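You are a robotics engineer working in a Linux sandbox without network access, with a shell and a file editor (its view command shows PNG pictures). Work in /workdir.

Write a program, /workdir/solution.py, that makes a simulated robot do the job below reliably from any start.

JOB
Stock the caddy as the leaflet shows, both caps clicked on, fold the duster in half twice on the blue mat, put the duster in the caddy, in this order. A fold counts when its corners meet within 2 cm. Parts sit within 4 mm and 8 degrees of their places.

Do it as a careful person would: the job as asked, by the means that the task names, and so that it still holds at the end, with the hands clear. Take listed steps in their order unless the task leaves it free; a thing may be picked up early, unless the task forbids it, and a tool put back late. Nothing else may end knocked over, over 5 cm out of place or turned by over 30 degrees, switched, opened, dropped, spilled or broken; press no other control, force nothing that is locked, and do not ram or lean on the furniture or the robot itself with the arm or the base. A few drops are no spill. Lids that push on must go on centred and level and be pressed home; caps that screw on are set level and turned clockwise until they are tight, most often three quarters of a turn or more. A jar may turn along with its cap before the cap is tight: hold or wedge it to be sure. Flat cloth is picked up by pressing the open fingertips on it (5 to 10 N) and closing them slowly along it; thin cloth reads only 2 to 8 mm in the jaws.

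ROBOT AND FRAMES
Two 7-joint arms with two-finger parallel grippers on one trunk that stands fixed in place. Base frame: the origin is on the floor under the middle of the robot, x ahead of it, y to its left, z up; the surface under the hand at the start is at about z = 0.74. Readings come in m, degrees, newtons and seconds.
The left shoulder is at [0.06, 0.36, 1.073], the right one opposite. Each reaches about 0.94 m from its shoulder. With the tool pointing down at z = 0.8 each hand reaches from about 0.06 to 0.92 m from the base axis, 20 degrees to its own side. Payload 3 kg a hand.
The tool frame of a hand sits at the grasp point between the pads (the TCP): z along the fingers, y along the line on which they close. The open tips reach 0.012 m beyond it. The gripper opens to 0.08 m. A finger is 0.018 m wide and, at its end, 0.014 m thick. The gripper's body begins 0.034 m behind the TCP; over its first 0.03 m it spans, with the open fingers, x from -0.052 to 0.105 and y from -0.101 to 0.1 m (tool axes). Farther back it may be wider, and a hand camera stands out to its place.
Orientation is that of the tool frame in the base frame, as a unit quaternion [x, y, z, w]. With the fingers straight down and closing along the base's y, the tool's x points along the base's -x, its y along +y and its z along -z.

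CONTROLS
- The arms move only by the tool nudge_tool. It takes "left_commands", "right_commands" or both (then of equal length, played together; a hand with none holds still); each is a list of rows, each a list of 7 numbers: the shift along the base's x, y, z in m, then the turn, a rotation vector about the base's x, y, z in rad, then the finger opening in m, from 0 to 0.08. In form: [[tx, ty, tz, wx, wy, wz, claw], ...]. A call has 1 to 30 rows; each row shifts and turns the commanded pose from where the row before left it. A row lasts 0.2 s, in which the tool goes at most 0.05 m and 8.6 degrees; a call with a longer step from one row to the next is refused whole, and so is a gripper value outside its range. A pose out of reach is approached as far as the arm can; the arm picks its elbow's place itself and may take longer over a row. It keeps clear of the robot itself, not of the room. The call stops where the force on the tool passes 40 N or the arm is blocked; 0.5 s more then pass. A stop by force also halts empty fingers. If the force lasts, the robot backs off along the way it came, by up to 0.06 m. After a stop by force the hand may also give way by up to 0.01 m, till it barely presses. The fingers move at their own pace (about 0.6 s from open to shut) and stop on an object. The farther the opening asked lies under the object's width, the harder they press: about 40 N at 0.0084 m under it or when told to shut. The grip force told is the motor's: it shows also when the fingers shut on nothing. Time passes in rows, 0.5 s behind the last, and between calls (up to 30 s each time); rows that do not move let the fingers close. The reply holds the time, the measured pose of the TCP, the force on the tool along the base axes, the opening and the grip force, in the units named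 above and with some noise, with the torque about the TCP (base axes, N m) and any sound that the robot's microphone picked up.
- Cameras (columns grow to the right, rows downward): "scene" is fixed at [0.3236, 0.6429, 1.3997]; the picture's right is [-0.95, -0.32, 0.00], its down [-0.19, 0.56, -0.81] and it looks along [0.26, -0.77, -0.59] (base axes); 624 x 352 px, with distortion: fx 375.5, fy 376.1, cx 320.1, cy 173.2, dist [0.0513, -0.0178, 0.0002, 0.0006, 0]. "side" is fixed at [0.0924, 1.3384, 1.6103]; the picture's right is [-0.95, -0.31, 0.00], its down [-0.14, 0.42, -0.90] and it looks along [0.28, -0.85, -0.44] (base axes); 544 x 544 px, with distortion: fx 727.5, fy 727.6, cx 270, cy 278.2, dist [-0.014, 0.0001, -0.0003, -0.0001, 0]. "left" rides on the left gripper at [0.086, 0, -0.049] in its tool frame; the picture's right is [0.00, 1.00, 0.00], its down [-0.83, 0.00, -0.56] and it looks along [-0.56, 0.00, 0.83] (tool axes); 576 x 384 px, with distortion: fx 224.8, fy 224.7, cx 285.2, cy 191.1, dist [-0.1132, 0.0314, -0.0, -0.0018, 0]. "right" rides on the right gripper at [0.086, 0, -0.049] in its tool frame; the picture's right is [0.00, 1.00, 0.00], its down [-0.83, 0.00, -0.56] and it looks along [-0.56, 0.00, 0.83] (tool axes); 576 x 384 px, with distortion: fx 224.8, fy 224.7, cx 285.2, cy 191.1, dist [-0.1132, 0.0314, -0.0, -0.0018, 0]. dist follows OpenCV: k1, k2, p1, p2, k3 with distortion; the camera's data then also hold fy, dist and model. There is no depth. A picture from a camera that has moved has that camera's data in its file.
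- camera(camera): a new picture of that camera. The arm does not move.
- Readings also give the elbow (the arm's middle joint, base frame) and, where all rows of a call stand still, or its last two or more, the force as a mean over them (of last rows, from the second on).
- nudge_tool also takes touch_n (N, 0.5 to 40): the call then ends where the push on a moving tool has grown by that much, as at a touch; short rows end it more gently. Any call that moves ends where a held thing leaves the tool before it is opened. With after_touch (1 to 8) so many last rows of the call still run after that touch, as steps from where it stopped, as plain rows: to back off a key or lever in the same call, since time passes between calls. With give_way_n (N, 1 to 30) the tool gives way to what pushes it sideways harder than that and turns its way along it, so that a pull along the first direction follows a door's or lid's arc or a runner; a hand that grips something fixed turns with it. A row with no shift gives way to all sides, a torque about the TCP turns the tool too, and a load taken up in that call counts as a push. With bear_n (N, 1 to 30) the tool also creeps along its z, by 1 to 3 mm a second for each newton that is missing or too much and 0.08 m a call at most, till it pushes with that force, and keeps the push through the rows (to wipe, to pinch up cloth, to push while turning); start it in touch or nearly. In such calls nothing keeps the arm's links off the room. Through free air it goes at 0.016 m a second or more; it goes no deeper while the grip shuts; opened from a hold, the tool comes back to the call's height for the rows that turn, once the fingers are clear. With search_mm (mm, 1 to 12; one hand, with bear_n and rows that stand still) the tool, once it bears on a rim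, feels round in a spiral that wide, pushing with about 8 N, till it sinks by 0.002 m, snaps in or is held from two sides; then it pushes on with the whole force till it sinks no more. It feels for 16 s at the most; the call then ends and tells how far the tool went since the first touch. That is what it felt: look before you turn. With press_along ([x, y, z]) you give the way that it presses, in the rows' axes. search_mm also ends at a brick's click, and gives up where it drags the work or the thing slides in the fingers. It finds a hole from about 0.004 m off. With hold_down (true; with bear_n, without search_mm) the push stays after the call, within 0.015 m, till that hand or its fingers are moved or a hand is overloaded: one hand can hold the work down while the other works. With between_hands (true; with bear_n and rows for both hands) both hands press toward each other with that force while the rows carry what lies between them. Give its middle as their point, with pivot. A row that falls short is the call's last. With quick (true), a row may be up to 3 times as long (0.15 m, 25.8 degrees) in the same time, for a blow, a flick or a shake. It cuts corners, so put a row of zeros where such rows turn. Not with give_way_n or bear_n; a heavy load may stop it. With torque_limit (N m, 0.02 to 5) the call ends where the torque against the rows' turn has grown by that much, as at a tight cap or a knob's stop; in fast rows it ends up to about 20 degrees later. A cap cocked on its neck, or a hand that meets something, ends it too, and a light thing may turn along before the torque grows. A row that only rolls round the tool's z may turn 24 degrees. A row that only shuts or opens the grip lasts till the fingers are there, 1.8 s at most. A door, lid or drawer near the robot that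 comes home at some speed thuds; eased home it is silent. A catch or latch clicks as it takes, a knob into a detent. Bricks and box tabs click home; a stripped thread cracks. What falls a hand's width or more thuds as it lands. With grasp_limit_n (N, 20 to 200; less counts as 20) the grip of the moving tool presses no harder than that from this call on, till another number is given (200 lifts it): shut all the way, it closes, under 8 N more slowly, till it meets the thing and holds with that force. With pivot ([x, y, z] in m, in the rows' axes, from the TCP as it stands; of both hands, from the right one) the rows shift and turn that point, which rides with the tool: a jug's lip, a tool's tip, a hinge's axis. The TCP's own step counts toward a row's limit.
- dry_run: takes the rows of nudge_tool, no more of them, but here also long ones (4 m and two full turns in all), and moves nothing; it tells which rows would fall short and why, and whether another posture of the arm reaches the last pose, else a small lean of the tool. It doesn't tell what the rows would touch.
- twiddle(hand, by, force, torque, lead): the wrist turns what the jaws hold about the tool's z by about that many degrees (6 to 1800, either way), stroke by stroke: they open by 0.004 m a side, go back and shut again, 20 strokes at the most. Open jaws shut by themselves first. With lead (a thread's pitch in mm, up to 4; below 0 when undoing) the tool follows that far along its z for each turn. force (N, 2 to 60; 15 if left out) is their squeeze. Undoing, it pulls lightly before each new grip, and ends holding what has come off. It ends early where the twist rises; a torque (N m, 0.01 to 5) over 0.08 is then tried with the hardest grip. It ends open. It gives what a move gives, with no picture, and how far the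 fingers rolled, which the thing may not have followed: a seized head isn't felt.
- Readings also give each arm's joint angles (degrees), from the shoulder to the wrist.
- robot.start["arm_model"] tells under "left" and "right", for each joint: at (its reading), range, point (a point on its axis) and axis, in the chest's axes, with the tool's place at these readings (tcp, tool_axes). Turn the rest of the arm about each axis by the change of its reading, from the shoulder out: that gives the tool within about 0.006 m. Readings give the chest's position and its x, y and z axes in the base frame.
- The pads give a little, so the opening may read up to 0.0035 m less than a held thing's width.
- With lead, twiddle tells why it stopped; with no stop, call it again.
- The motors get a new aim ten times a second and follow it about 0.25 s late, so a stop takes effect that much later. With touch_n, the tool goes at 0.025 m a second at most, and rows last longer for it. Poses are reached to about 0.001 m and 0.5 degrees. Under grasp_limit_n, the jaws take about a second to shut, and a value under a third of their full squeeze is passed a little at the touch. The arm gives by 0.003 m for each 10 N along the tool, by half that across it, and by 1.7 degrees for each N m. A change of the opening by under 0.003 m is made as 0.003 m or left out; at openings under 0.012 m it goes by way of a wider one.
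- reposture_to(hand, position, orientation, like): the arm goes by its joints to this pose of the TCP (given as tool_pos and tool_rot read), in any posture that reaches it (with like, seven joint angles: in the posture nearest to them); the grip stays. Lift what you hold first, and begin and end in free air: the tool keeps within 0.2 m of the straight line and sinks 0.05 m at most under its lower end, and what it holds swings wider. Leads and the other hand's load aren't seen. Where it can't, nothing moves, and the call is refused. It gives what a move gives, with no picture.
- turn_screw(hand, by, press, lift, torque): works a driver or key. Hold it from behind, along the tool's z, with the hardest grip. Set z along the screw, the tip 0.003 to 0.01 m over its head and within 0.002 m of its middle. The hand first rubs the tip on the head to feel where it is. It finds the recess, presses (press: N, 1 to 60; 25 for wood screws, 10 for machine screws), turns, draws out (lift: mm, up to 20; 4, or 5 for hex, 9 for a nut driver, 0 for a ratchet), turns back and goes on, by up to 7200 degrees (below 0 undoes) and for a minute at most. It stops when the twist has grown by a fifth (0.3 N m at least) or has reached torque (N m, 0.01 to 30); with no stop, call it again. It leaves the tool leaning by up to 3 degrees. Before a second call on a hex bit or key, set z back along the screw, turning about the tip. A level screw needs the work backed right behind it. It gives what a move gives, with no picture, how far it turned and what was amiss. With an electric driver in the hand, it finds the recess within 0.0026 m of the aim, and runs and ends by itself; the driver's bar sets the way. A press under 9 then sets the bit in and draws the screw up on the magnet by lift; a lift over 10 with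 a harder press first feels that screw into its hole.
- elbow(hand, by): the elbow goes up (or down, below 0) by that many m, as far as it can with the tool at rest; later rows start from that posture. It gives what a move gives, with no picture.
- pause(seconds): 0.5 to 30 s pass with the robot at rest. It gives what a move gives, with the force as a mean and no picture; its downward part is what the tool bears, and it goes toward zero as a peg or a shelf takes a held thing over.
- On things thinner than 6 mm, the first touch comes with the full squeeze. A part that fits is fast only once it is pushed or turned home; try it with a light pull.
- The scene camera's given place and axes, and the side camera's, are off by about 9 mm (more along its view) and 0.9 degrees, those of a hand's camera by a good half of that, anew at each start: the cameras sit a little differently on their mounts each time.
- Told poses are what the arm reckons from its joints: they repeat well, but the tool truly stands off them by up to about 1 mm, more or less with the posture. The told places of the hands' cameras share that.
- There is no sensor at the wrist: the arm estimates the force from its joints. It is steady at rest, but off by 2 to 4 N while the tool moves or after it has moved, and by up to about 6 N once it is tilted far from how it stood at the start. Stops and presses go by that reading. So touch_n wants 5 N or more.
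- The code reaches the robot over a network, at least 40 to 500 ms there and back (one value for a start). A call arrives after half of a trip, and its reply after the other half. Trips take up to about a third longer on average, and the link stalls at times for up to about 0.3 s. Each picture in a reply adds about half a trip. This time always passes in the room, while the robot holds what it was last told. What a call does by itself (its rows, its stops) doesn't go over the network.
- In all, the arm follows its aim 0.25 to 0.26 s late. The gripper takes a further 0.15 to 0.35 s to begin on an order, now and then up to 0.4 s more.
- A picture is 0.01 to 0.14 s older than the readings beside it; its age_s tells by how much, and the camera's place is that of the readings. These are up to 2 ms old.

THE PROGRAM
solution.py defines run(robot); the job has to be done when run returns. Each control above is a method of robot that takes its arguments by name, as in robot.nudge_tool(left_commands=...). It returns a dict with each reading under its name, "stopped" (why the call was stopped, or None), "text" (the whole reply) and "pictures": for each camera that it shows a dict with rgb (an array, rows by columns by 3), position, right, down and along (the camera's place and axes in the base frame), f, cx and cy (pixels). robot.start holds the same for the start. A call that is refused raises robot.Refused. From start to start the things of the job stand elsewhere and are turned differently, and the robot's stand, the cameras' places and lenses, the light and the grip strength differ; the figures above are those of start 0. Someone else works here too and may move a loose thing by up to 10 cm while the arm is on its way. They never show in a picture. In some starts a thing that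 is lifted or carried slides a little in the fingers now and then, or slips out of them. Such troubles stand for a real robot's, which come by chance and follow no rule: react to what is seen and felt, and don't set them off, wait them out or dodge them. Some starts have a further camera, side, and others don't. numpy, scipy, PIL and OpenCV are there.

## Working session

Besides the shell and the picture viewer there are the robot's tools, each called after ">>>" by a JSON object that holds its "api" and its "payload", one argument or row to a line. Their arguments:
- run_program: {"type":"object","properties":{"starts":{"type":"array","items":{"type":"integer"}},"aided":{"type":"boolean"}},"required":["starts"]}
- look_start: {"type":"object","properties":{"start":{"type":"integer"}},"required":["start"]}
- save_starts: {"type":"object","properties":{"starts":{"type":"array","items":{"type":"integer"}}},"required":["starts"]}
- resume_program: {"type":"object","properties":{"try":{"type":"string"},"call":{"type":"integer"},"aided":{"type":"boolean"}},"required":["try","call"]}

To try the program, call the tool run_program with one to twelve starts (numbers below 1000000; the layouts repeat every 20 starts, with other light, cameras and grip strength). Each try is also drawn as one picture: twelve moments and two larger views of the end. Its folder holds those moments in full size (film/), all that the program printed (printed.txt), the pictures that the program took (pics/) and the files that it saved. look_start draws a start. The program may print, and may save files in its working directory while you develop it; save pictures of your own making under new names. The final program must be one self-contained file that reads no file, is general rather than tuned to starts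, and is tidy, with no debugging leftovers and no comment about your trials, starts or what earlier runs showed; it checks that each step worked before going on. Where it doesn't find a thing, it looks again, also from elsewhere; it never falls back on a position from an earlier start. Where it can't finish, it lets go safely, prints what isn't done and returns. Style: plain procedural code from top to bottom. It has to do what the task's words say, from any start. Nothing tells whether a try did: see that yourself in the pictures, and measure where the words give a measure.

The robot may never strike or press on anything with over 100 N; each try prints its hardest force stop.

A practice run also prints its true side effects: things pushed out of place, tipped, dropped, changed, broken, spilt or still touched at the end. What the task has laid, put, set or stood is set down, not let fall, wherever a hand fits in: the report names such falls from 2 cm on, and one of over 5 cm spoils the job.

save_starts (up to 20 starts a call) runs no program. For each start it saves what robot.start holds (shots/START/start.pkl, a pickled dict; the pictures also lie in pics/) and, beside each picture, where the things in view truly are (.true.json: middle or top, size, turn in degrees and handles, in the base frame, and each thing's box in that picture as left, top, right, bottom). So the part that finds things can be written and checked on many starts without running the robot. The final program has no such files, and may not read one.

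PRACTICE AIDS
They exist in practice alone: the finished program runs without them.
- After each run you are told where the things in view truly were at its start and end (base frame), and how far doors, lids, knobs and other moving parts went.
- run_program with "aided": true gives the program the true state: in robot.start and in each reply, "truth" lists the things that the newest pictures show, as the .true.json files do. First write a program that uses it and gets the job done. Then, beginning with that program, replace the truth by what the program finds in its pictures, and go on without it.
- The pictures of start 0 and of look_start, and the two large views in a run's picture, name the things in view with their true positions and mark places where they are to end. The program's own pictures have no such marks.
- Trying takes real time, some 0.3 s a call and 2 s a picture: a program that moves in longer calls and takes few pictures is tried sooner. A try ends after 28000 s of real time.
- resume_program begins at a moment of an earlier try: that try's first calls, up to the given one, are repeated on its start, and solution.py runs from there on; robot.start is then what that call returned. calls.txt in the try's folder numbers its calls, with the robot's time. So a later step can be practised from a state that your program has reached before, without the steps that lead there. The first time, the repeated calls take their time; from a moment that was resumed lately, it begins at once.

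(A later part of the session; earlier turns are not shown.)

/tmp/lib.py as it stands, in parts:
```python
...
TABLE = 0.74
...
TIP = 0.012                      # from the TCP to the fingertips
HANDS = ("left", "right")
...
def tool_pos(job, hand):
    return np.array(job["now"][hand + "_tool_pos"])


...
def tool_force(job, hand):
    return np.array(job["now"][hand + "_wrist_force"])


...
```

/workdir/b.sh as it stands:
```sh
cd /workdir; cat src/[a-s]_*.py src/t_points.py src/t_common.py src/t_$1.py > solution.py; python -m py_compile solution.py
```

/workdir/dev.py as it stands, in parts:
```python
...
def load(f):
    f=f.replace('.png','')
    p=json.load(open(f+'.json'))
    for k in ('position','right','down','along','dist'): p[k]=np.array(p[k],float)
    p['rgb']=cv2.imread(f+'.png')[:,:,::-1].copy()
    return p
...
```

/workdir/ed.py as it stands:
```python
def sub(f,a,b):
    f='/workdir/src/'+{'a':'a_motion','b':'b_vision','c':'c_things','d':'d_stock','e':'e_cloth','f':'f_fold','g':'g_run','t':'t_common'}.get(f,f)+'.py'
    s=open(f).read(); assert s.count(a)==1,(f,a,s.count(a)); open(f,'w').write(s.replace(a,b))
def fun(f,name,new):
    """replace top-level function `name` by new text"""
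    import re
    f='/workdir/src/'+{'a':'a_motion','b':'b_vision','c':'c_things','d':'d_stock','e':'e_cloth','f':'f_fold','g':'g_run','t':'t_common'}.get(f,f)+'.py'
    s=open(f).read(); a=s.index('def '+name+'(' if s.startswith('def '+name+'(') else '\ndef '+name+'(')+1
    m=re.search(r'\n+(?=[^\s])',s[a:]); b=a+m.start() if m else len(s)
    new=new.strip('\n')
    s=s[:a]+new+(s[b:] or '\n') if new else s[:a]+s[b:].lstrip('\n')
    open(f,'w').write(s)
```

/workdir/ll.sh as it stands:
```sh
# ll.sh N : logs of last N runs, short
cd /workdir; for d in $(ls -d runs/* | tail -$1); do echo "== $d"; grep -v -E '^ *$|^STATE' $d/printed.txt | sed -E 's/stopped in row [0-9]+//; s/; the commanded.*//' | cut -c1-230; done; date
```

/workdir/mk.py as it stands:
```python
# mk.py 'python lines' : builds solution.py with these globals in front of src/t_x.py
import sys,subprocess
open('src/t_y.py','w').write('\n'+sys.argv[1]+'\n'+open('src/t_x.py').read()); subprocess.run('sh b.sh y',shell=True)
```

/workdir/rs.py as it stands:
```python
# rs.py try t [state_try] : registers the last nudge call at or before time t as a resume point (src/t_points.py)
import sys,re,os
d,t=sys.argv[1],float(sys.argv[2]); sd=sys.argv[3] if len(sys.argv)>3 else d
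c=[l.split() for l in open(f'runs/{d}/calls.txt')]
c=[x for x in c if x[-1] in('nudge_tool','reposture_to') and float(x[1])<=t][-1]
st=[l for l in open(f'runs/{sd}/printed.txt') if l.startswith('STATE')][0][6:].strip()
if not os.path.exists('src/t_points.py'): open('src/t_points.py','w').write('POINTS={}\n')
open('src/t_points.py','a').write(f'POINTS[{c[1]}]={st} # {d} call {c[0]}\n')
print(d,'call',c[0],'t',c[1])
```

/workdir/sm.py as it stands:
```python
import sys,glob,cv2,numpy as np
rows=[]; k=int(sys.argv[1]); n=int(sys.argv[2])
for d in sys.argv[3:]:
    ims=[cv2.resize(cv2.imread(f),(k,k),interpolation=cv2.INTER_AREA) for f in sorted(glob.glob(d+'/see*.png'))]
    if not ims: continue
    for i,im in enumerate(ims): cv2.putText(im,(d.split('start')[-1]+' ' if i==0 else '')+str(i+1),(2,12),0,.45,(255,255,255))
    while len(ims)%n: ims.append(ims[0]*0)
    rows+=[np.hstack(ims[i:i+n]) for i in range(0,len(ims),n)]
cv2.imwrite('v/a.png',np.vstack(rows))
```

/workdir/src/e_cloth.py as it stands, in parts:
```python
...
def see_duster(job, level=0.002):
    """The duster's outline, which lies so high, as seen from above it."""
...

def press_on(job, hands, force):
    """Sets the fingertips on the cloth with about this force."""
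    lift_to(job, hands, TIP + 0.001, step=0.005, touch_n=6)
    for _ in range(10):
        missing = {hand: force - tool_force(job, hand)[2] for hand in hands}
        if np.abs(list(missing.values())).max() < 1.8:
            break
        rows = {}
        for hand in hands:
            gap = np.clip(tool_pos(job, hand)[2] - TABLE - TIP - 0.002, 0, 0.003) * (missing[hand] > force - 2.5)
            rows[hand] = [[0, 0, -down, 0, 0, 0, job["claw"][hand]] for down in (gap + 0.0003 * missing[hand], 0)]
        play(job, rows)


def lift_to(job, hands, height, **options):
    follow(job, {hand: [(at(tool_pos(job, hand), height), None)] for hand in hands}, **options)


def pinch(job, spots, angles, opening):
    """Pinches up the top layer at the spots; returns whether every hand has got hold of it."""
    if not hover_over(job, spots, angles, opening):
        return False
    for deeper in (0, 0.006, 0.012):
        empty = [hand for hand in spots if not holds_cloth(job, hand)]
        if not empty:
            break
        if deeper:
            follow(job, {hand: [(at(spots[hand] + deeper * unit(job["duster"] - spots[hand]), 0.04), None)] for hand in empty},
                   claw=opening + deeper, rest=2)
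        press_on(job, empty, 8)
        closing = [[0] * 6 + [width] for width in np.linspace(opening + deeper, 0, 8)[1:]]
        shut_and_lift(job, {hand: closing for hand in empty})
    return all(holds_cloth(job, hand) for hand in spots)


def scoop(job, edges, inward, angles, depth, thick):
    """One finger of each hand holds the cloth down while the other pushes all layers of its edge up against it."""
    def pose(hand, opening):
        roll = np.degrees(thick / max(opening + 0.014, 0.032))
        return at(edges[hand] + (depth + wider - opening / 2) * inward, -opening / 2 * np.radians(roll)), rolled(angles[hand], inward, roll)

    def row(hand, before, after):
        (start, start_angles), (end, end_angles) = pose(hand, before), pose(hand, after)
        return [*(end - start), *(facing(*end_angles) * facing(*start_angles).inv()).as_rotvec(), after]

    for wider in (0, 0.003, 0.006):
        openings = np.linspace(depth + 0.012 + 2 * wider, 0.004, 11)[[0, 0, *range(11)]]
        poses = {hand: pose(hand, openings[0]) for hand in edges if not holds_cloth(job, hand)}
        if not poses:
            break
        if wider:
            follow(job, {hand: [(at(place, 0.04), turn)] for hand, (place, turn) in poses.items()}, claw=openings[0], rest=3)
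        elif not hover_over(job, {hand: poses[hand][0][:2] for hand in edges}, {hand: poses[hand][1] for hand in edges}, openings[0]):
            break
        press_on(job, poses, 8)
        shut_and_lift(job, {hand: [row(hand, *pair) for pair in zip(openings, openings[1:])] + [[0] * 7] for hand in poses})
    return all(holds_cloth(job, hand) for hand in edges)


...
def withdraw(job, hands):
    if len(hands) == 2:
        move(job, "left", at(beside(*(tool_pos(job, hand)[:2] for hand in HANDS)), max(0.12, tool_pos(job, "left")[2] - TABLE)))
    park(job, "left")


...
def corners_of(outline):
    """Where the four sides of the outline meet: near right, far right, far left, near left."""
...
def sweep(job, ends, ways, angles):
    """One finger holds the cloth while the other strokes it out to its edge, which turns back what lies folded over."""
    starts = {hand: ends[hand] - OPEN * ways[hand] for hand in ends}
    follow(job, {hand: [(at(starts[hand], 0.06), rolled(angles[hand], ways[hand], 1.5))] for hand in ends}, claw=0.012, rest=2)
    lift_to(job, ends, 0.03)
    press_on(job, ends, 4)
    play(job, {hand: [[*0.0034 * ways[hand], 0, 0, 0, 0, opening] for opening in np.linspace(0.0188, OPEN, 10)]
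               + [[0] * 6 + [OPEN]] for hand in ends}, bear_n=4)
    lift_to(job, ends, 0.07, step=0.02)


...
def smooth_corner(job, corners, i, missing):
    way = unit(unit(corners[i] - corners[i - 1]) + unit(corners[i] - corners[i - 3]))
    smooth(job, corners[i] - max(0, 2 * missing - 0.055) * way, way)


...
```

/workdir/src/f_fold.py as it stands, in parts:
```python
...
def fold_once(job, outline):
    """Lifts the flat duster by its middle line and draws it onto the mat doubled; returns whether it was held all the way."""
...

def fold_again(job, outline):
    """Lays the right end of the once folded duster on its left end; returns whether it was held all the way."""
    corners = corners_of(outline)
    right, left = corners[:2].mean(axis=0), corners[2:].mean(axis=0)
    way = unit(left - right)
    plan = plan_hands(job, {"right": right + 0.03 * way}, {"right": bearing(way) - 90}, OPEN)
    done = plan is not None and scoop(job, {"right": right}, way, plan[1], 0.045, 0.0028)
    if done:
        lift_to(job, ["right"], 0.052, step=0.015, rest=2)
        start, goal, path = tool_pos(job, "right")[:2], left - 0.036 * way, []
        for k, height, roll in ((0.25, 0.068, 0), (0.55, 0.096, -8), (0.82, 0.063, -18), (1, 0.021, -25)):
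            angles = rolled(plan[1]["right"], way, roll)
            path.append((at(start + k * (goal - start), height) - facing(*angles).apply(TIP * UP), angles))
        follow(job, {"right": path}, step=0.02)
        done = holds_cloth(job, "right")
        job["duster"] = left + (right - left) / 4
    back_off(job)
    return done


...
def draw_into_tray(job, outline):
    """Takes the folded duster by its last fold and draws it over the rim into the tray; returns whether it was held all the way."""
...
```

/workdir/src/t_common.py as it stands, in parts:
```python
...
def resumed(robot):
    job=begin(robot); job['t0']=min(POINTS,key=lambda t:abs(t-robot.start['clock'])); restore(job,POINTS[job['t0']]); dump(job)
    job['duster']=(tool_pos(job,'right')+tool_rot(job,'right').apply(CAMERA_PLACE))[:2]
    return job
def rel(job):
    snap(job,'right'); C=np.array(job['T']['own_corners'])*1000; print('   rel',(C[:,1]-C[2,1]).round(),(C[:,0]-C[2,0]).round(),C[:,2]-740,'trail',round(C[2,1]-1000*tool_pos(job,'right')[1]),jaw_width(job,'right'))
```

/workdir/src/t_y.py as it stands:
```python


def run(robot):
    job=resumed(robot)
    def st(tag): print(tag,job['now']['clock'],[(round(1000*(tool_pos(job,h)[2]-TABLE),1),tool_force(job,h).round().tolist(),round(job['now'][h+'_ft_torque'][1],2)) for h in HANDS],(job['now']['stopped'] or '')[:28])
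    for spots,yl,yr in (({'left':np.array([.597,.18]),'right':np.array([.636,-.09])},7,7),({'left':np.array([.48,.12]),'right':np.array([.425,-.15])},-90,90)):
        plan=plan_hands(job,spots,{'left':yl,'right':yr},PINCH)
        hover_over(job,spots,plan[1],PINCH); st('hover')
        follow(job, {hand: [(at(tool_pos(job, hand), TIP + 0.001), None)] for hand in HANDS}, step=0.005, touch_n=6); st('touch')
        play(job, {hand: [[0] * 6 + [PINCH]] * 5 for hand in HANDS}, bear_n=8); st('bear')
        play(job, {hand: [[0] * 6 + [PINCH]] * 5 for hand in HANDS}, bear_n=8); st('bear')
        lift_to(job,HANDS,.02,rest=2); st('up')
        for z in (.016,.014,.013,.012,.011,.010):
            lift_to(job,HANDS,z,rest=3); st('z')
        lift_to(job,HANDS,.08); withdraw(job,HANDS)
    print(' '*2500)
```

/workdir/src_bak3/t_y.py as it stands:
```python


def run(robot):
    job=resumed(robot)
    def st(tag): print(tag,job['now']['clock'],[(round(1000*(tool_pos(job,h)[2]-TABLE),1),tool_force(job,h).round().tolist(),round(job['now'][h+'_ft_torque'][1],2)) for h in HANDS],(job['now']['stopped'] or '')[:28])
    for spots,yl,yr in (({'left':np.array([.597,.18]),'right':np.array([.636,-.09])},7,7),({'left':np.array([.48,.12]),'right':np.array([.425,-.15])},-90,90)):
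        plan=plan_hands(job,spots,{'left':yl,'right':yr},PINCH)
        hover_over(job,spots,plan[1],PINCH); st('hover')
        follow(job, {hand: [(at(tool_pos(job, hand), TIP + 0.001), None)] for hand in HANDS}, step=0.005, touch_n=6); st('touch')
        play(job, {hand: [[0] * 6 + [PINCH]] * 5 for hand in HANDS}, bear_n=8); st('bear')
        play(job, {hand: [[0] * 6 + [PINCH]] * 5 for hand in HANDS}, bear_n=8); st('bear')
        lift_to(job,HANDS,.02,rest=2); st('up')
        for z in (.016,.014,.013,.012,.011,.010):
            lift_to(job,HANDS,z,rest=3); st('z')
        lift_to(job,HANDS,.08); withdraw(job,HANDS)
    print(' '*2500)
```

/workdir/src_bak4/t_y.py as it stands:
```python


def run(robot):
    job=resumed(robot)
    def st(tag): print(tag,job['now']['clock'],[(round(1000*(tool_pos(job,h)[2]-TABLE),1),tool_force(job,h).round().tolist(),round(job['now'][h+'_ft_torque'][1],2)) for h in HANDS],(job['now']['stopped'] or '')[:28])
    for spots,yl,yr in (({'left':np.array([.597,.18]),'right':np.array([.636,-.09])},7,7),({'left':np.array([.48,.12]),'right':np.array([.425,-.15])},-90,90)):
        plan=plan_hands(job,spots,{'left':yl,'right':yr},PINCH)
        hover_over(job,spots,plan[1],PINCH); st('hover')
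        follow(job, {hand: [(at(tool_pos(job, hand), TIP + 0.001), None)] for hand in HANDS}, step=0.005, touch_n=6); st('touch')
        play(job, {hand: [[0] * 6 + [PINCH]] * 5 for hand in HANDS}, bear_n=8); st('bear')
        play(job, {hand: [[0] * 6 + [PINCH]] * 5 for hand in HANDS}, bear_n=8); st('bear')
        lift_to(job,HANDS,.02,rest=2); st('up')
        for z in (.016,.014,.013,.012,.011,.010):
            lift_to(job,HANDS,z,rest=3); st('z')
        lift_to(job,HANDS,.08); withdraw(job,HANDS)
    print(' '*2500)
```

```bash
cd /workdir && python rs.py 057_start24 400.1 && cat > src/t_x.py <<'E'
def run(robot):
    global play
    job=resumed(robot); old=play
    def play(job,rows,**o):
        s=old(job,rows,**o)
        print(job['now']['clock'],[(round(1000*sum(r[2] for r in rows[h]),1),round(1000*(tool_pos(job,h)[2]-TABLE),1),tool_force(job,h).round().tolist()) for h in rows],(s or '')[:28]); return s
    for k in range(2):
        press_on(job,HANDS,8); lift_to(job,HANDS,.04,rest=2)
    lift_to(job,HANDS,.016,rest=2)
    for k in range(6): play(job,{h:[[0,0,-.001,0,0,0,job['claw'][h]],[0]*6+[job['claw'][h]]] for h in HANDS})
    print(job['now']['text'][:1500])
    lift_to(job,HANDS,.04,rest=2)
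    print(' '*2500)
E
python mk.py ""
```

```text
057_start24 call 171 t 400.0
```

>>> {"api": "resume_program", "payload": {
  "try": "057_start24",
  "call": 171,
  "aided": true
}}

```text
start 24: the program ran to its end; ended at 446 s after 32 calls; force stops 8, the hardest at 40 N; side effects: none; picture: runs/058_start24/film.png
truly, at the start (base frame, m): screen spray middle [0.437, -0.24, 0.788], turned 23.0 degrees; swab tube middle [0.598, -0.274, 0.775], turned 95.0 degrees; dusting brush middle [0.524, -0.213, 0.777], turned 43.0 degrees; key cleaner middle [0.531, -0.341, 0.78], turned -100.0 degrees; spray cap middle [0.22, -0.231, 0.753], turned -96.0 degrees; tube cap middle [0.243, -0.134, 0.748], turned 131.0 degrees; duster middle [0.455, 0.002, 0.76], its own corners [[0.42, -0.008, 0.741], [0.476, -0.066, 0.741], [0.437, -0.082, 0.772], [0.509, 0.114, 0.742]], 24% lying open; blue mat top [0.547, -0.157, 0.74], turned -90.0 degrees; caddy top [0.342, -0.386, 0.744], turned -90.0 degrees; caddy middle [0.374, -0.386, 0.752], turned -90.0 degrees; caddy leaflet middle [0.755, -0.204, 0.873], turned -96.0 degrees
truly, at the end (base frame, m): screen spray middle [0.466, -0.318, 0.792], turned -16.0 degrees; swab tube middle [0.467, -0.37, 0.779], turned 130.0 degrees; dusting brush middle [0.466, -0.416, 0.781], turned -170.0 degrees; key cleaner middle [0.467, -0.457, 0.784], turned 177.0 degrees; spray cap middle [0.466, -0.318, 0.831], turned -93.0 degrees; tube cap middle [0.467, -0.37, 0.815], turned -9.0 degrees; duster middle [0.446, 0.018, 0.742], its own corners [[0.315, 0.157, 0.753], [0.308, -0.112, 0.741], [0.58, -0.123, 0.741], [0.584, 0.151, 0.742]], 97% lying open; blue mat top [0.547, -0.157, 0.74], turned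 -90.0 degrees; caddy top [0.342, -0.385, 0.744], turned -90.0 degrees; postal box lid flap middle [0.402, 0.3, 0.741], turned to 0.0 degrees (shut 90.0, open 0.0); postal box lid middle [0.402, 0.397, 0.741], turned to 0.0 degrees (shut 90.0, open 0.0); postal box left lid wing middle [0.514, 0.394, 0.741], turned to 0.0 degrees (shut 90.0, open 0.0); caddy middle [0.374, -0.385, 0.752], turned -90.0 degrees; postal box right lid wing middle [0.29, 0.394, 0.741], turned to 0.0 degrees (shut 90.0, open 0.0); caddy leaflet middle [0.755, -0.204, 0.873], turned -96.0 degrees; postal box back wall middle [0.402, 0.499, 0.741], turned to -0.0 degrees (shut 90.0, open 0.0)
truly, parts that move: postal box lid flap turns from 90 (shut) to 0 (open) degrees: 0 at the start, 0 to 0 on the way, 0 at the end; postal box lid turns from 90 (shut) to 0 (open) degrees: 0 at the start, 0 to 0 on the way, 0 at the end; postal box left lid wing turns from 90 (shut) to 0 (open) degrees: 0 at the start, 0 to 0 on the way, 0 at the end; postal box right lid wing turns from 90 (shut) to 0 (open) degrees: 0 at the start, 0 to 0 on the way, 0 at the end; postal box back wall turns from 90 (shut) to 0 (open) degrees: -0 at the start, -0 to -0 on the way, -0 at the end; postal box left back ear turns from 90 (shut) to 0 (open) degrees: 0 at the start, 0 to 0 on the way, 0 at the end; postal box right back ear turns from 90 (shut) to 0 (open) degrees: 0 at the start, 0 to 0 on the way, 0 at the end
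```

```bash
cd /workdir && sh ll.sh 1 | sed 's/np.float64//g'
```

```text
== runs/058_start24
402.4 [((-26.7), (14.4), [-2.0, 0.0, 1.0]), ((-27.0), (14.5), [-0.0, 1.0, 0.0])]  (right hand
403.6 [((-2.4), (13.9), [-3.0, 1.0, 6.0]), ((-2.9), (14.0), [0.0, 2.0, 4.0])] 
404.8 [((-0.5), (13.9), [-3.0, 1.0, 8.0]), ((-1.3), (13.7), [-1.0, -4.0, 15.0])] 
406.5 [((0.1), (14.2), [-2.0, 0.0, 0.0]), ((2.2), (15.5), [-0.0, 0.0, -1.0])] 
407.8 [((-2.5), (13.9), [-3.0, 1.0, 4.0]), ((-4.2), (13.7), [-1.0, -0.0, 12.0])] 
STOP 409.5  (left hand): the force on the tool passed its limit at 40 N (th [([0.4416, 0.1343, 0.7539], [0.251, 0.2749, 1.3241], [21.7, 25.2, 6.0, 144.7, -14.9, 10.7, -48.1]), ([0.4422, -0.0962, 0.7542], [0.219, -0.213, 1.3181], [
409.5 [((-1.3), (13.9), [0.0, 0.0, 2.0]), ((1.3), (14.2), [1.0, 1.0, 1.0])]  (left hand)
410.7 [((-1.7), (14.1), [0.0, 1.0, 2.0]), ((-2.4), (13.8), [-0.0, -0.0, 5.0])] 
STOP 412.0  (left hand): the force on the tool passed its limit at 40 N (th [([0.4412, 0.1343, 0.7542], [0.2501, 0.275, 1.324], [21.8, 25.1, 6.0, 144.7, -14.9, 10.8, -48.1]), ([0.442, -0.0961, 0.7542], [0.219, -0.2128, 1.3179], [4
412.0 [((-1.8), (14.2), [-2.0, -2.0, 3.0]), ((-0.9), (14.2), [1.0, 1.0, -0.0])]  (left hand)
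413.3 [((-1.4), (14.0), [-3.0, -1.0, 6.0]), ((-2.7), (13.6), [-1.0, -1.0, 11.0])] 
414.5 [((-0.5), (13.8), [-6.0, 1.0, 19.0]), ((1.0), (14.4), [2.0, 0.0, 2.0])] 
STOP 415.7  (right hand): the force on the tool passed its limit at 40 N (t [([0.441, 0.1346, 0.7542], [0.2509, 0.2748, 1.3242], [21.5, 25.1, 6.1, 144.8, -14.9, 10.6, -48.2]), ([0.4427, -0.0968, 0.7538], [0.2189, -0.213, 1.3168], 
415.7 [((3.2), (14.2), [-2.0, 0.0, 4.0]), ((-2.3), (13.8), [-3.0, 1.0, 7.0])]  (right hand
417.1 [((25.8), (40.1), [-1.0, -0.0, 1.0]), ((26.2), (39.5), [0.0, 1.0, -1.0])] 
419.5 [((-27.1), (14.0), [-1.0, -1.0, 1.0]), ((-26.5), (14.5), [1.0, 2.0, 1.0])]  (left hand)
420.9 [((-2.0), (13.8), [0.0, -0.0, 4.0]), ((-2.7), (14.2), [1.0, 2.0, 3.0])] 
STOP 421.9  (right hand): the force on the tool passed its limit at 40 N (t [([0.4417, 0.1341, 0.7541], [0.2511, 0.2761, 1.324], [21.3, 25.2, 6.4, 144.7, -15.2, 10.8, -48.0]), ([0.4422, -0.0962, 0.7543], [0.2201, -0.214, 1.3179], 
421.9 [((-1.1), (14.1), [0.0, -0.0, 1.0]), ((-1.6), (14.3), [-1.0, 3.0, 2.0])]  (right hand
423.1 [((-2.3), (13.8), [-1.0, 0.0, 5.0]), ((-2.1), (14.1), [-0.0, 1.0, 6.0])] 
STOP 424.4  (right hand): the force on the tool passed its limit at 40 N (t [([0.4416, 0.134, 0.7542], [0.2509, 0.276, 1.324], [21.3, 25.1, 6.4, 144.7, -15.3, 10.9, -47.9]), ([0.4432, -0.0965, 0.754], [0.2201, -0.214, 1.3179], [45
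424.4 [((-1.0), (14.2), [-1.0, -1.0, -1.0]), ((-0.5), (14.0), [1.0, 2.0, 1.0])]  (right hand
STOP 426.1  (left hand): the force on the tool passed its limit at 40 N (th [([0.442, 0.1341, 0.7538], [0.2509, 0.276, 1.324], [21.3, 25.2, 6.3, 144.6, -15.3, 10.8, -47.9]), ([0.4429, -0.0963, 0.7541], [0.2202, -0.2148, 1.318], [4
426.1 [((-2.8), (13.8), [-2.0, -0.0, 2.0]), ((-2.1), (14.1), [-1.0, 2.0, 1.0])]  (left hand)
427.3 [((-1.7), (13.8), [-1.0, 0.0, 3.0]), ((-2.2), (13.8), [-2.0, 1.0, 6.0])] 
428.5 [((-1.5), (14.1), [-0.0, 0.0, 2.0]), ((-0.7), (13.8), [-1.0, 1.0, 5.0])] 
430.6 [((-2.0), (13.8), [0.0, -0.0, 4.0]), ((-0.8), (14.0), [0.0, 1.0, 2.0])] 
STOP 431.7  (left hand): the force on the tool passed its limit at 40 N (th [([0.4423, 0.1344, 0.7543], [0.2509, 0.276, 1.324], [21.2, 25.2, 6.4, 144.6, -15.4, 10.9, -47.9]), ([0.4427, -0.0964, 0.7542], [0.2201, -0.215, 1.3181], [
431.7 [((-1.2), (14.3), [1.0, -1.0, -0.0]), ((-1.7), (14.2), [0.0, 3.0, 1.0])]  (left hand)
STOP 433.7  (left hand): the force on the tool passed its limit at 40 N (th [([0.4424, 0.1343, 0.7539], [0.2509, 0.276, 1.324], [21.2, 25.2, 6.4, 144.5, -15.4, 10.9, -47.9]), ([0.4427, -0.0964, 0.7541], [0.2201, -0.215, 1.3181], [
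433.7 [((-2.8), (13.9), [-2.0, -1.0, 2.0]), ((-2.3), (14.1), [-0.0, 2.0, 1.0])]  (left hand)
435.2 [((26.1), (39.8), [1.0, -1.0, -1.0]), ((25.9), (39.4), [1.0, 3.0, -1.0])] 
436.6 [((-23.8), (15.6), [-1.0, -1.0, 2.0]), ((-23.4), (16.1), [1.0, 2.0, 1.0])] 
437.8 [(-1.0, (14.6), [-1.0, 0.0, 2.0]), (-1.0, (15.2), [1.0, 1.0, 1.0])] 
439.1 [(-1.0, (14.2), [-1.0, 0.0, 4.0]), (-1.0, (14.4), [1.0, 1.0, 1.0])] 
440.3 [(-1.0, (14.2), [-1.0, 0.0, 5.0]), (-1.0, (14.1), [1.0, 2.0, 3.0])] 
441.5 [(-1.0, (14.0), [-2.0, 1.0, 9.0]), (-1.0, (14.0), [0.0, 2.0, 5.0])] 
442.8 [(-1.0, (14.3), [-1.0, 1.0, 3.0]), (-1.0, (13.9), [-2.0, 0.0, 13.0])] 
444.5 [(-1.0, (14.0), [-4.0, 2.0, 10.0]), (-1.0, (14.1), [0.0, 2.0, 3.0])] 
clock: 444.5
left_tool_pos: [0.443, 0.134, 0.754]
left_tool_rot: [0.707, 0.707, 0.001, -0.001]
left_wrist_force: [-3.5, 2.2, 9.7]
left_ft_torque: [-0.26, -0.17, 0.05]
left_gripper_width: 0.0435
left_gripper_force: 0.0
left_joint angles: [20.9, 25.3, 6.6, 144.4, -15.9, 10.9, -47.5]
left_elbow: [0.252, 0.2758, 1.3231]
right_tool_pos: [0.4423, -0.0966, 0.7541]
right_tool_rot: [-0.705, 0.709, 0.002, 0.001]
right_wrist_force: [0.0, 2.1, 2.9]
right_ft_torque: [-0.28, 0.0, -0.06]
right_gripper_width: 0.0438
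right_gripper_force: 0.1
right_joint angles: [44.6, 26.9, -7.1, 141.0, 16.3, 12.7, -67.4]
right_elbow: [0.2209, -0.2161, 1.3181]
left joints allow a turn about the tool's z of: [200.0, -210.0]
right joints allow a turn about the tool's z of: [220.0, -200.0]
chest position: [-0.0002, 0.0001, 1.073]
chest axes: [[1.0, 0.0, 0.0002], [0.0, 1.0, 0.0], [-0.0002, 0.0, 1.0]]
stops so far: 8, the hardest at 40 N
445.9 [((26.0), (38.9), [-2.0, -0.0, 1.0]), ((25.9), (39.3), [1.0, 3.0, -1.0])] 
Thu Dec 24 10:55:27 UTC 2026
```

```bash
cd /workdir
python - <<'E'
import numpy as np,cv2,glob
rows=[]
for r in ('25','56','41','38'):
    z=np.load(sorted(glob.glob(f'runs/057_start{r}/close*.npz'))[-1]); ims=[]
    for k in range(3):
        if f'rgb{k}' not in z: ims.append(np.zeros((330,440,3),np.uint8)); continue
        R=z[f'axes{k}']; p=cv2.projectPoints(z['corners'],cv2.Rodrigues(R)[0],-R@z[f'place{k}'],z['lens'],z['dist'])[0][:,0]
        c=p.mean(0); im=cv2.getRectSubPix(z[f'rgb{k}'][:,:,::-1].copy(),(160,120),tuple(c)); im=cv2.resize(im,(440,330),interpolation=cv2.INTER_CUBIC)
        im=np.clip(im*(200/np.percentile(im,95)),0,255).astype(np.uint8)
        for q in p: cv2.circle(im,tuple(((q-c+(80,60))*2.75).astype(int).tolist()),1,(0,0,255),-1)
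        ims.append(im)
    rows.append(np.vstack(ims))
cv2.imwrite('v/a.png',np.hstack(rows))
E
```

```text
(no output)
```

View /workdir/v/a.png

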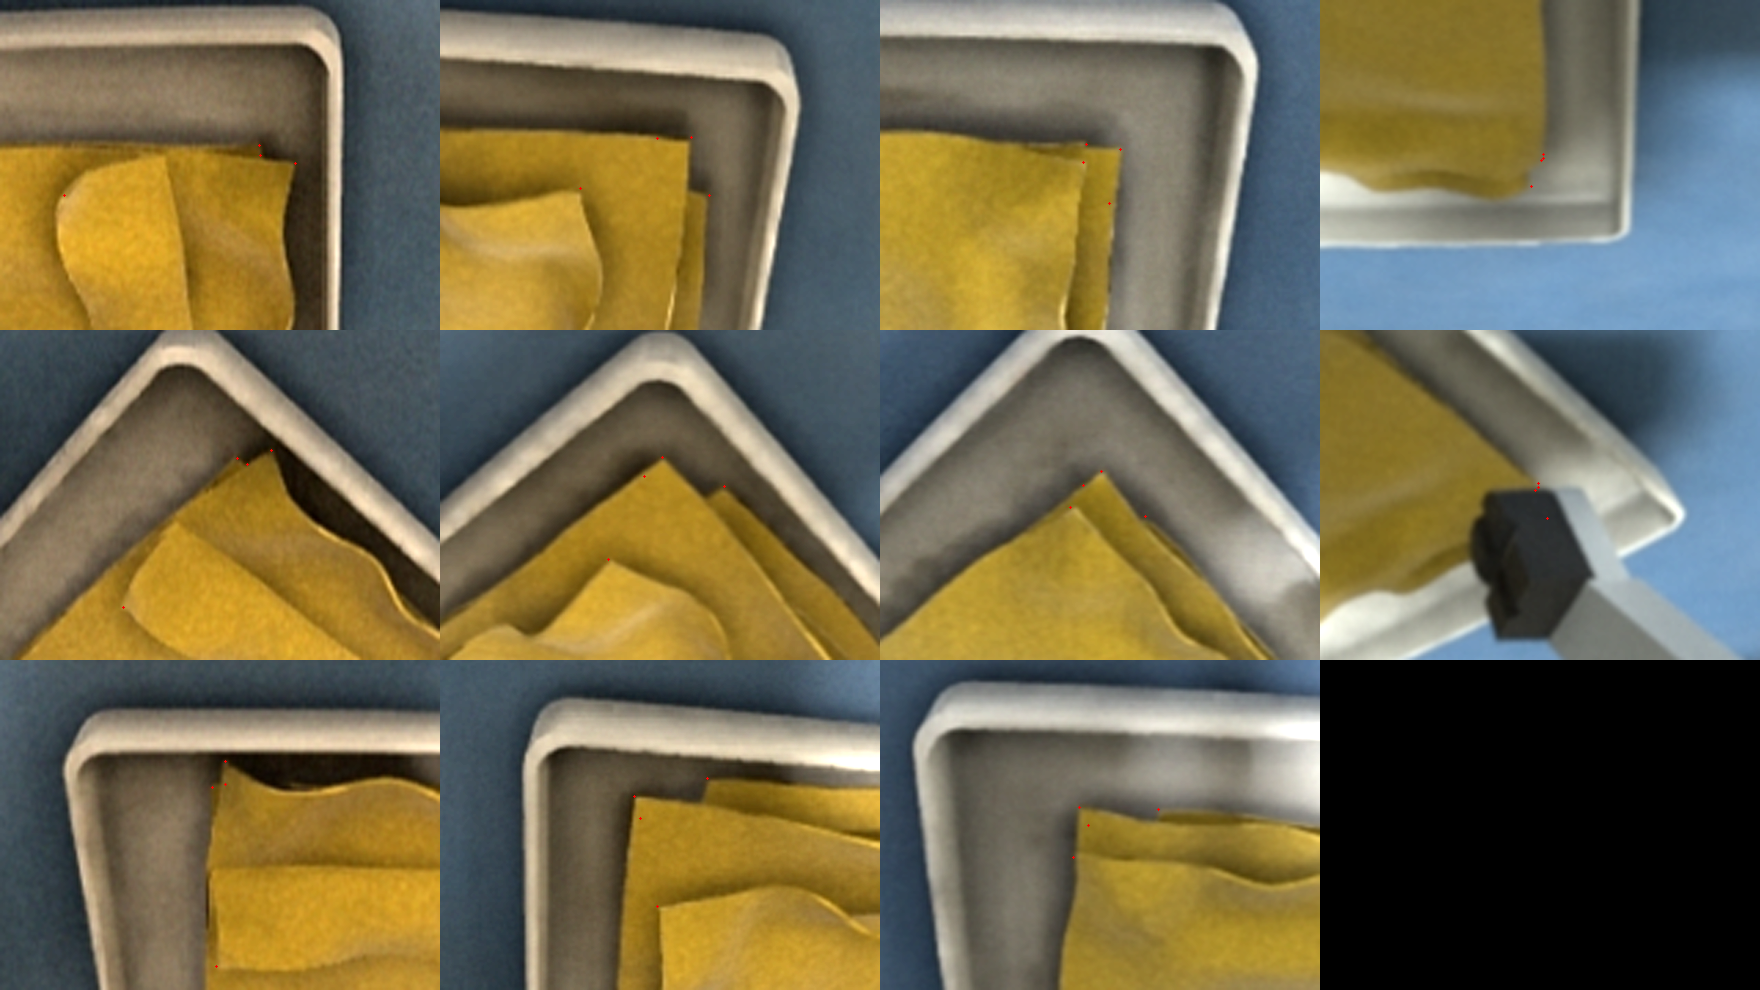

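```bash
cd /workdir && python - <<'E'
from ed import *
fun('e','press_on','''
def press_on(job, hands, force):
    """Sets the fingertips on the cloth with this force or a little more."""
    lift_to(job, hands, TIP + 0.001, step=0.005, touch_n=6)
    for _ in range(10):
        hands = [hand for hand in hands if tool_force(job, hand)[2] < force]
        rows = {}
        for hand in hands:
            push = tool_force(job, hand)[2]
            gap = np.clip(tool_pos(job, hand)[2] - TABLE - TIP - 0.002, 0, 0.003) * (push < 2.5)
            rows[hand] = [[0, 0, -down, 0, 0, 0, job["claw"][hand]] for down in (gap + 0.0003 * (force + 3 - push), 0)]
        if not rows or play(job, rows):
            break
''')
sub('e','press_on(job, empty, 8)','press_on(job, empty, 6)')
sub('e','press_on(job, poses, 8)','press_on(job, poses, 6)')
sub('e','press_on(job, ends, 4)','press_on(job, ends, 3)')
sub('f','def fold_again(job, outline):','def fold_again(job, outline, depth=0.045):')
sub('f','plan[1], 0.045, 0.0028)','plan[1], depth, 0.0028)')
sub('f','left - 0.036 * way','left - (0.0135 + depth / 2) * way')
E
cat > src/t_x.py <<'E'
def run(robot):
    job=resumed(robot)
    if FLAT:
        lift_to(job,HANDS,.1); withdraw(job,HANDS); job['duster']=np.array([.446,.018]); fold_once(job,see_duster(job))
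    o=see_duster(job)
    fold_again(job,o,D); rel(job)
    o=see_duster(job)
    smooth_corner(job,corners_of(o),3,0); rel(job)
    o=see_duster(job)
    draw_into_tray(job,o); rel(job)
    o=see_duster(job,.006)
    print(' '*2500)
E
python mk.py "D=.028;FLAT=0"
```

```text
(no output)
```

>>> {"api": "resume_program", "payload": {
  "try": "036_start32",
  "call": 189,
  "aided": true
}}

```text
start 32: the program ran to its end; ended at 509 s after 44 calls; force stops 0; side effects: none; picture: runs/059_start32/film.png
truly, at the start (base frame, m): screen spray middle [0.782, -0.19, 0.788], turned 114.0 degrees; swab tube middle [0.744, -0.261, 0.775], turned 0.0 degrees; dusting brush middle [0.618, -0.209, 0.777], turned -145.0 degrees; key cleaner middle [0.692, -0.209, 0.78], turned -97.0 degrees; spray cap middle [0.57, -0.254, 0.753], turned 174.0 degrees; tube cap middle [0.556, -0.19, 0.748], turned 156.0 degrees; duster middle [0.58, -0.037, 0.766], its own corners [[0.546, -0.063, 0.741], [0.614, -0.098, 0.741], [0.587, -0.128, 0.741], [0.601, 0.038, 0.741]], 16% lying open; blue mat top [0.747, -0.158, 0.74], turned -90.0 degrees; caddy top [0.542, -0.386, 0.744], turned -90.0 degrees; caddy middle [0.574, -0.386, 0.752], turned -90.0 degrees; postal box lid flap middle [0.602, 0.3, 0.741], turned to 0.0 degrees (shut 90.0, open 0.0); keyboard middle [0.29, -0.708, 1.044], turned 180.0 degrees; postal box left lid wing middle [0.714, 0.394, 0.741], turned to 0.0 degrees (shut 90.0, open 0.0); postal box lid middle [0.602, 0.397, 0.741], turned to 0.0 degrees (shut 90.0, open 0.0)
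truly, at the end (base frame, m): screen spray middle [0.667, -0.32, 0.792], turned 112.0 degrees; swab tube middle [0.667, -0.37, 0.779], turned 61.0 degrees; dusting brush middle [0.666, -0.415, 0.781], turned -15.0 degrees; key cleaner middle [0.666, -0.457, 0.784], turned -67.0 degrees; spray cap middle [0.667, -0.32, 0.831], turned -177.0 degrees; tube cap middle [0.667, -0.37, 0.815], turned -17.0 degrees; duster middle [0.539, -0.385, 0.749], its own corners [[0.478, -0.313, 0.746], [0.469, -0.331, 0.748], [0.481, -0.316, 0.745], [0.471, -0.325, 0.747]], 26% lying open; blue mat top [0.747, -0.158, 0.74], turned -90.0 degrees; caddy top [0.542, -0.386, 0.744], turned -90.0 degrees; postal box right lid wing middle [0.49, 0.394, 0.741], turned to 0.0 degrees (shut 90.0, open 0.0); postal box right back ear middle [0.48, 0.5, 0.741], turned to 0.0 degrees (shut 90.0, open 0.0); postal box lid middle [0.602, 0.397, 0.741], turned to 0.0 degrees (shut 90.0, open 0.0); postal box back wall middle [0.602, 0.499, 0.741], turned to -0.0 degrees (shut 90.0, open 0.0); caddy middle [0.574, -0.386, 0.752], turned -90.0 degrees; postal box right side middle [0.48, 0.607, 0.741], turned to 0.0 degrees (shut 90.0, open 0.0); postal box lid flap middle [0.602, 0.3, 0.741], turned to 0.0 degrees (shut 90.0, open 0.0)
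truly, parts that move: postal box lid flap turns from 90 (shut) to 0 (open) degrees: 0 at the start, 0 to 0 on the way, 0 at the end; postal box left lid wing turns from 90 (shut) to 0 (open) degrees: 0 at the start, 0 to 0 on the way, 0 at the end; postal box lid turns from 90 (shut) to 0 (open) degrees: 0 at the start, 0 to 0 on the way, 0 at the end; postal box right lid wing turns from 90 (shut) to 0 (open) degrees: 0 at the start, 0 to 0 on the way, 0 at the end; postal box right back ear turns from 90 (shut) to 0 (open) degrees: 0 at the start, 0 to 0 on the way, 0 at the end; postal box back wall turns from 90 (shut) to 0 (open) degrees: -0 at the start, -0 to -0 on the way, -0 at the end; postal box right side turns from 90 (shut) to 0 (open) degrees: 0 at the start, 0 to 0 on the way, 0 at the end; postal box left back ear turns from 90 (shut) to 0 (open) degrees: 0 at the start, 0 to 0 on the way, 0 at the end
```

```bash
cd /workdir && python mk.py "D=.028;FLAT=1"
```

```text
(no output)
```

>>> {"api": "resume_program", "payload": {
  "try": "057_start24",
  "call": 171,
  "aided": true
}}

```text
start 24: the program ran to its end; ended at 576 s after 63 calls; force stops 1, the hardest at 40 N; side effects: none; picture: runs/060_start24/film.png
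truly, at the start (base frame, m): screen spray middle [0.437, -0.24, 0.788], turned 23.0 degrees; swab tube middle [0.598, -0.274, 0.775], turned 95.0 degrees; dusting brush middle [0.524, -0.213, 0.777], turned 43.0 degrees; key cleaner middle [0.531, -0.341, 0.78], turned -100.0 degrees; spray cap middle [0.22, -0.231, 0.753], turned -96.0 degrees; tube cap middle [0.243, -0.134, 0.748], turned 131.0 degrees; duster middle [0.455, 0.002, 0.76], its own corners [[0.42, -0.008, 0.741], [0.476, -0.066, 0.741], [0.437, -0.082, 0.772], [0.509, 0.114, 0.742]], 24% lying open; blue mat top [0.547, -0.157, 0.74], turned -90.0 degrees; caddy top [0.342, -0.386, 0.744], turned -90.0 degrees; caddy middle [0.374, -0.386, 0.752], turned -90.0 degrees; caddy leaflet middle [0.755, -0.204, 0.873], turned -96.0 degrees
truly, at the end (base frame, m): screen spray middle [0.466, -0.318, 0.792], turned -16.0 degrees; swab tube middle [0.467, -0.37, 0.779], turned 130.0 degrees; dusting brush middle [0.466, -0.416, 0.781], turned -170.0 degrees; key cleaner middle [0.467, -0.457, 0.784], turned 177.0 degrees; spray cap middle [0.466, -0.318, 0.831], turned -93.0 degrees; tube cap middle [0.467, -0.37, 0.815], turned -9.0 degrees; duster middle [0.335, -0.385, 0.749], its own corners [[0.264, -0.322, 0.754], [0.276, -0.313, 0.75], [0.275, -0.323, 0.75], [0.264, -0.326, 0.745]], 27% lying open; blue mat top [0.547, -0.157, 0.74], turned -90.0 degrees; caddy top [0.342, -0.385, 0.744], turned -90.0 degrees; postal box lid middle [0.402, 0.397, 0.741], turned to 0.0 degrees (shut 90.0, open 0.0); postal box left lid wing middle [0.514, 0.394, 0.741], turned to 0.0 degrees (shut 90.0, open 0.0); postal box back wall middle [0.402, 0.499, 0.741], turned to -0.0 degrees (shut 90.0, open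 0.0); postal box left back ear middle [0.524, 0.5, 0.741], turned to 0.0 degrees (shut 90.0, open 0.0); postal box lid flap middle [0.402, 0.3, 0.741], turned to 0.0 degrees (shut 90.0, open 0.0); postal box right lid wing middle [0.29, 0.394, 0.741], turned to 0.0 degrees (shut 90.0, open 0.0); postal box right back ear middle [0.28, 0.5, 0.741], turned to 0.0 degrees (shut 90.0, open 0.0)
truly, parts that move: postal box lid flap turns from 90 (shut) to 0 (open) degrees: 0 at the start, 0 to 0 on the way, 0 at the end; postal box lid turns from 90 (shut) to 0 (open) degrees: 0 at the start, 0 to 0 on the way, 0 at the end; postal box left lid wing turns from 90 (shut) to 0 (open) degrees: 0 at the start, 0 to 0 on the way, 0 at the end; postal box right lid wing turns from 90 (shut) to 0 (open) degrees: 0 at the start, 0 to 0 on the way, 0 at the end; postal box back wall turns from 90 (shut) to 0 (open) degrees: -0 at the start, -0 to -0 on the way, -0 at the end; postal box left back ear turns from 90 (shut) to 0 (open) degrees: 0 at the start, 0 to 0 on the way, 0 at the end; postal box right back ear turns from 90 (shut) to 0 (open) degrees: 0 at the start, 0 to 0 on the way, 0 at the end; postal box left side turns from 90 (shut) to 0 (open) degrees: 0 at the start, 0 to 0 on the way, 0 at the end
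```

```bash
cd /workdir && sh ll.sh 2 | grep -v entry; python sm.py 260 5 $(ls -d runs/* | tail -2)
```

```text
== runs/059_start32
SEE 1 419.2 0.5 0.756 (493 -111 16) (496 -109 12) (500 163 7) (498 159 15) Q [[490 -115] [626 -118] [626 160] [490 162]] [136. 278. 136. 278.] [3, 4]
  took 436.9 13 {'r': 0.0035} [7]
   rel [  5. -15.   0.  -9.] [-2. -9.  0. -7.] [1. 9. 2. 6.] trail -7 0.0235
SEE 2 448.1 0.26 0.77 (499 168 1) (492 148 9) (501 163 2) (494 154 6) Q [[489 20] [629 26] [631 163] [492 172]] [140. 137. 140. 152.] [21, 5, 17, 14, 6, 11]
   rel [  7. -12.   0.  -9.] [ -4. -14.   0.  -9.] [1. 3. 2. 3.] trail 27 0.0798
SEE 3 466.4 0.27 0.766 (496 171 1) (486 152 3) (500 164 2) (491 155 3) Q [[489 26] [629 26] [625 165] [482 173]] [139. 139. 143. 148.] [21, 8, 18, 16, 5, 12]
  took 484.2 13 {'r': 0.008} [3]
  C 497.5 (478 -313 7) (469 -331 9) (481 -316 6) (471 -325 7) [[543, -433, 30]]
   rel [  3. -15.   0.  -9.] [ -3. -12.   0. -10.] [6. 8. 5. 7.] trail 110 0.0242
SEE 4 509.3 0.26 0.769 (478 -313 6) (469 -331 8) (481 -316 5) (471 -325 7) Q [[471 -458] [610 -452] [610 -319] [468 -310]] [139. 134. 142. 148.] [20, 4, 19, 13, 6, 13]
== runs/060_start24
SEE 1 411.2 0.97 0.754 (315 157 13) (308 -112 1) (580 -123 1) (584 151 2) Q [[310 -113] [580 -120] [580 151] [313 159]] [270. 272. 268. 272.] []
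STOP 428.8  (left hand): the force on the tool passed its limit at 40 N (th [([0.4421, 0.1353, 0.7541], [0.2508, 0.276, 1.3241], [21.2, 25.2, 6.3, 144.7, -15.3, 10.7, -48.2])]
  took 434.7 7 {'l': 0.0023, 'r': 0.0023} [1, 3]
SEE 2 458.4 0.51 0.756 (418 162 15) (410 -113 1) (415 -121 3) (413 156 1) Q [[405 -118] [542 -115] [548 159] [413 163]] [137. 273. 135. 281.] [9, 7]
  took 483.0 13 {'r': 0.0029} [7]
   rel [-4. 13.  0. -6.] [-18.  -3.   0. -17.] [9. 3. 9. 1.] trail -8 0.0238
SEE 3 504.5 0.27 0.763 (411 156 9) (426 173 3) (429 160 9) (412 154 1) Q [[409 27] [546 22] [553 160] [410 176]] [137. 138. 144. 150.] [22, 18, 13, 2, 23, 18]
   rel [ -7.  10.   0. -10.] [-15.  -1.   0. -14.] [9. 1. 5. 1.] trail 24 0.08
SEE 4 529.2 0.27 0.761 (407 159 9) (421 176 1) (422 166 5) (408 156 1) Q [[406 31] [542 26] [551 163] [406 181]] [136. 137. 146. 150.] [22, 16, 10, 3, 23, 17]
  took 549.5 13 {'r': 0.0081} [7]
  C 564.4 (264 -322 14) (276 -314 10) (275 -324 10) (264 -326 5) [[345, -433, 31]]
   rel [ 1. 10.  0. -3.] [-11.   1.   0. -11.] [14. 10. 10.  5.] trail 103 0.0241
SEE 5 575.5 0.27 0.767 (264 -322 14) (276 -313 10) (275 -323 10) (264 -326 5) Q [[270 -459] [405 -453] [408 -319] [260 -307]] [135. 135. 148. 152.] [15, 11, 10, 4, 17, 11]
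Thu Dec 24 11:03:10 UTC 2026
```

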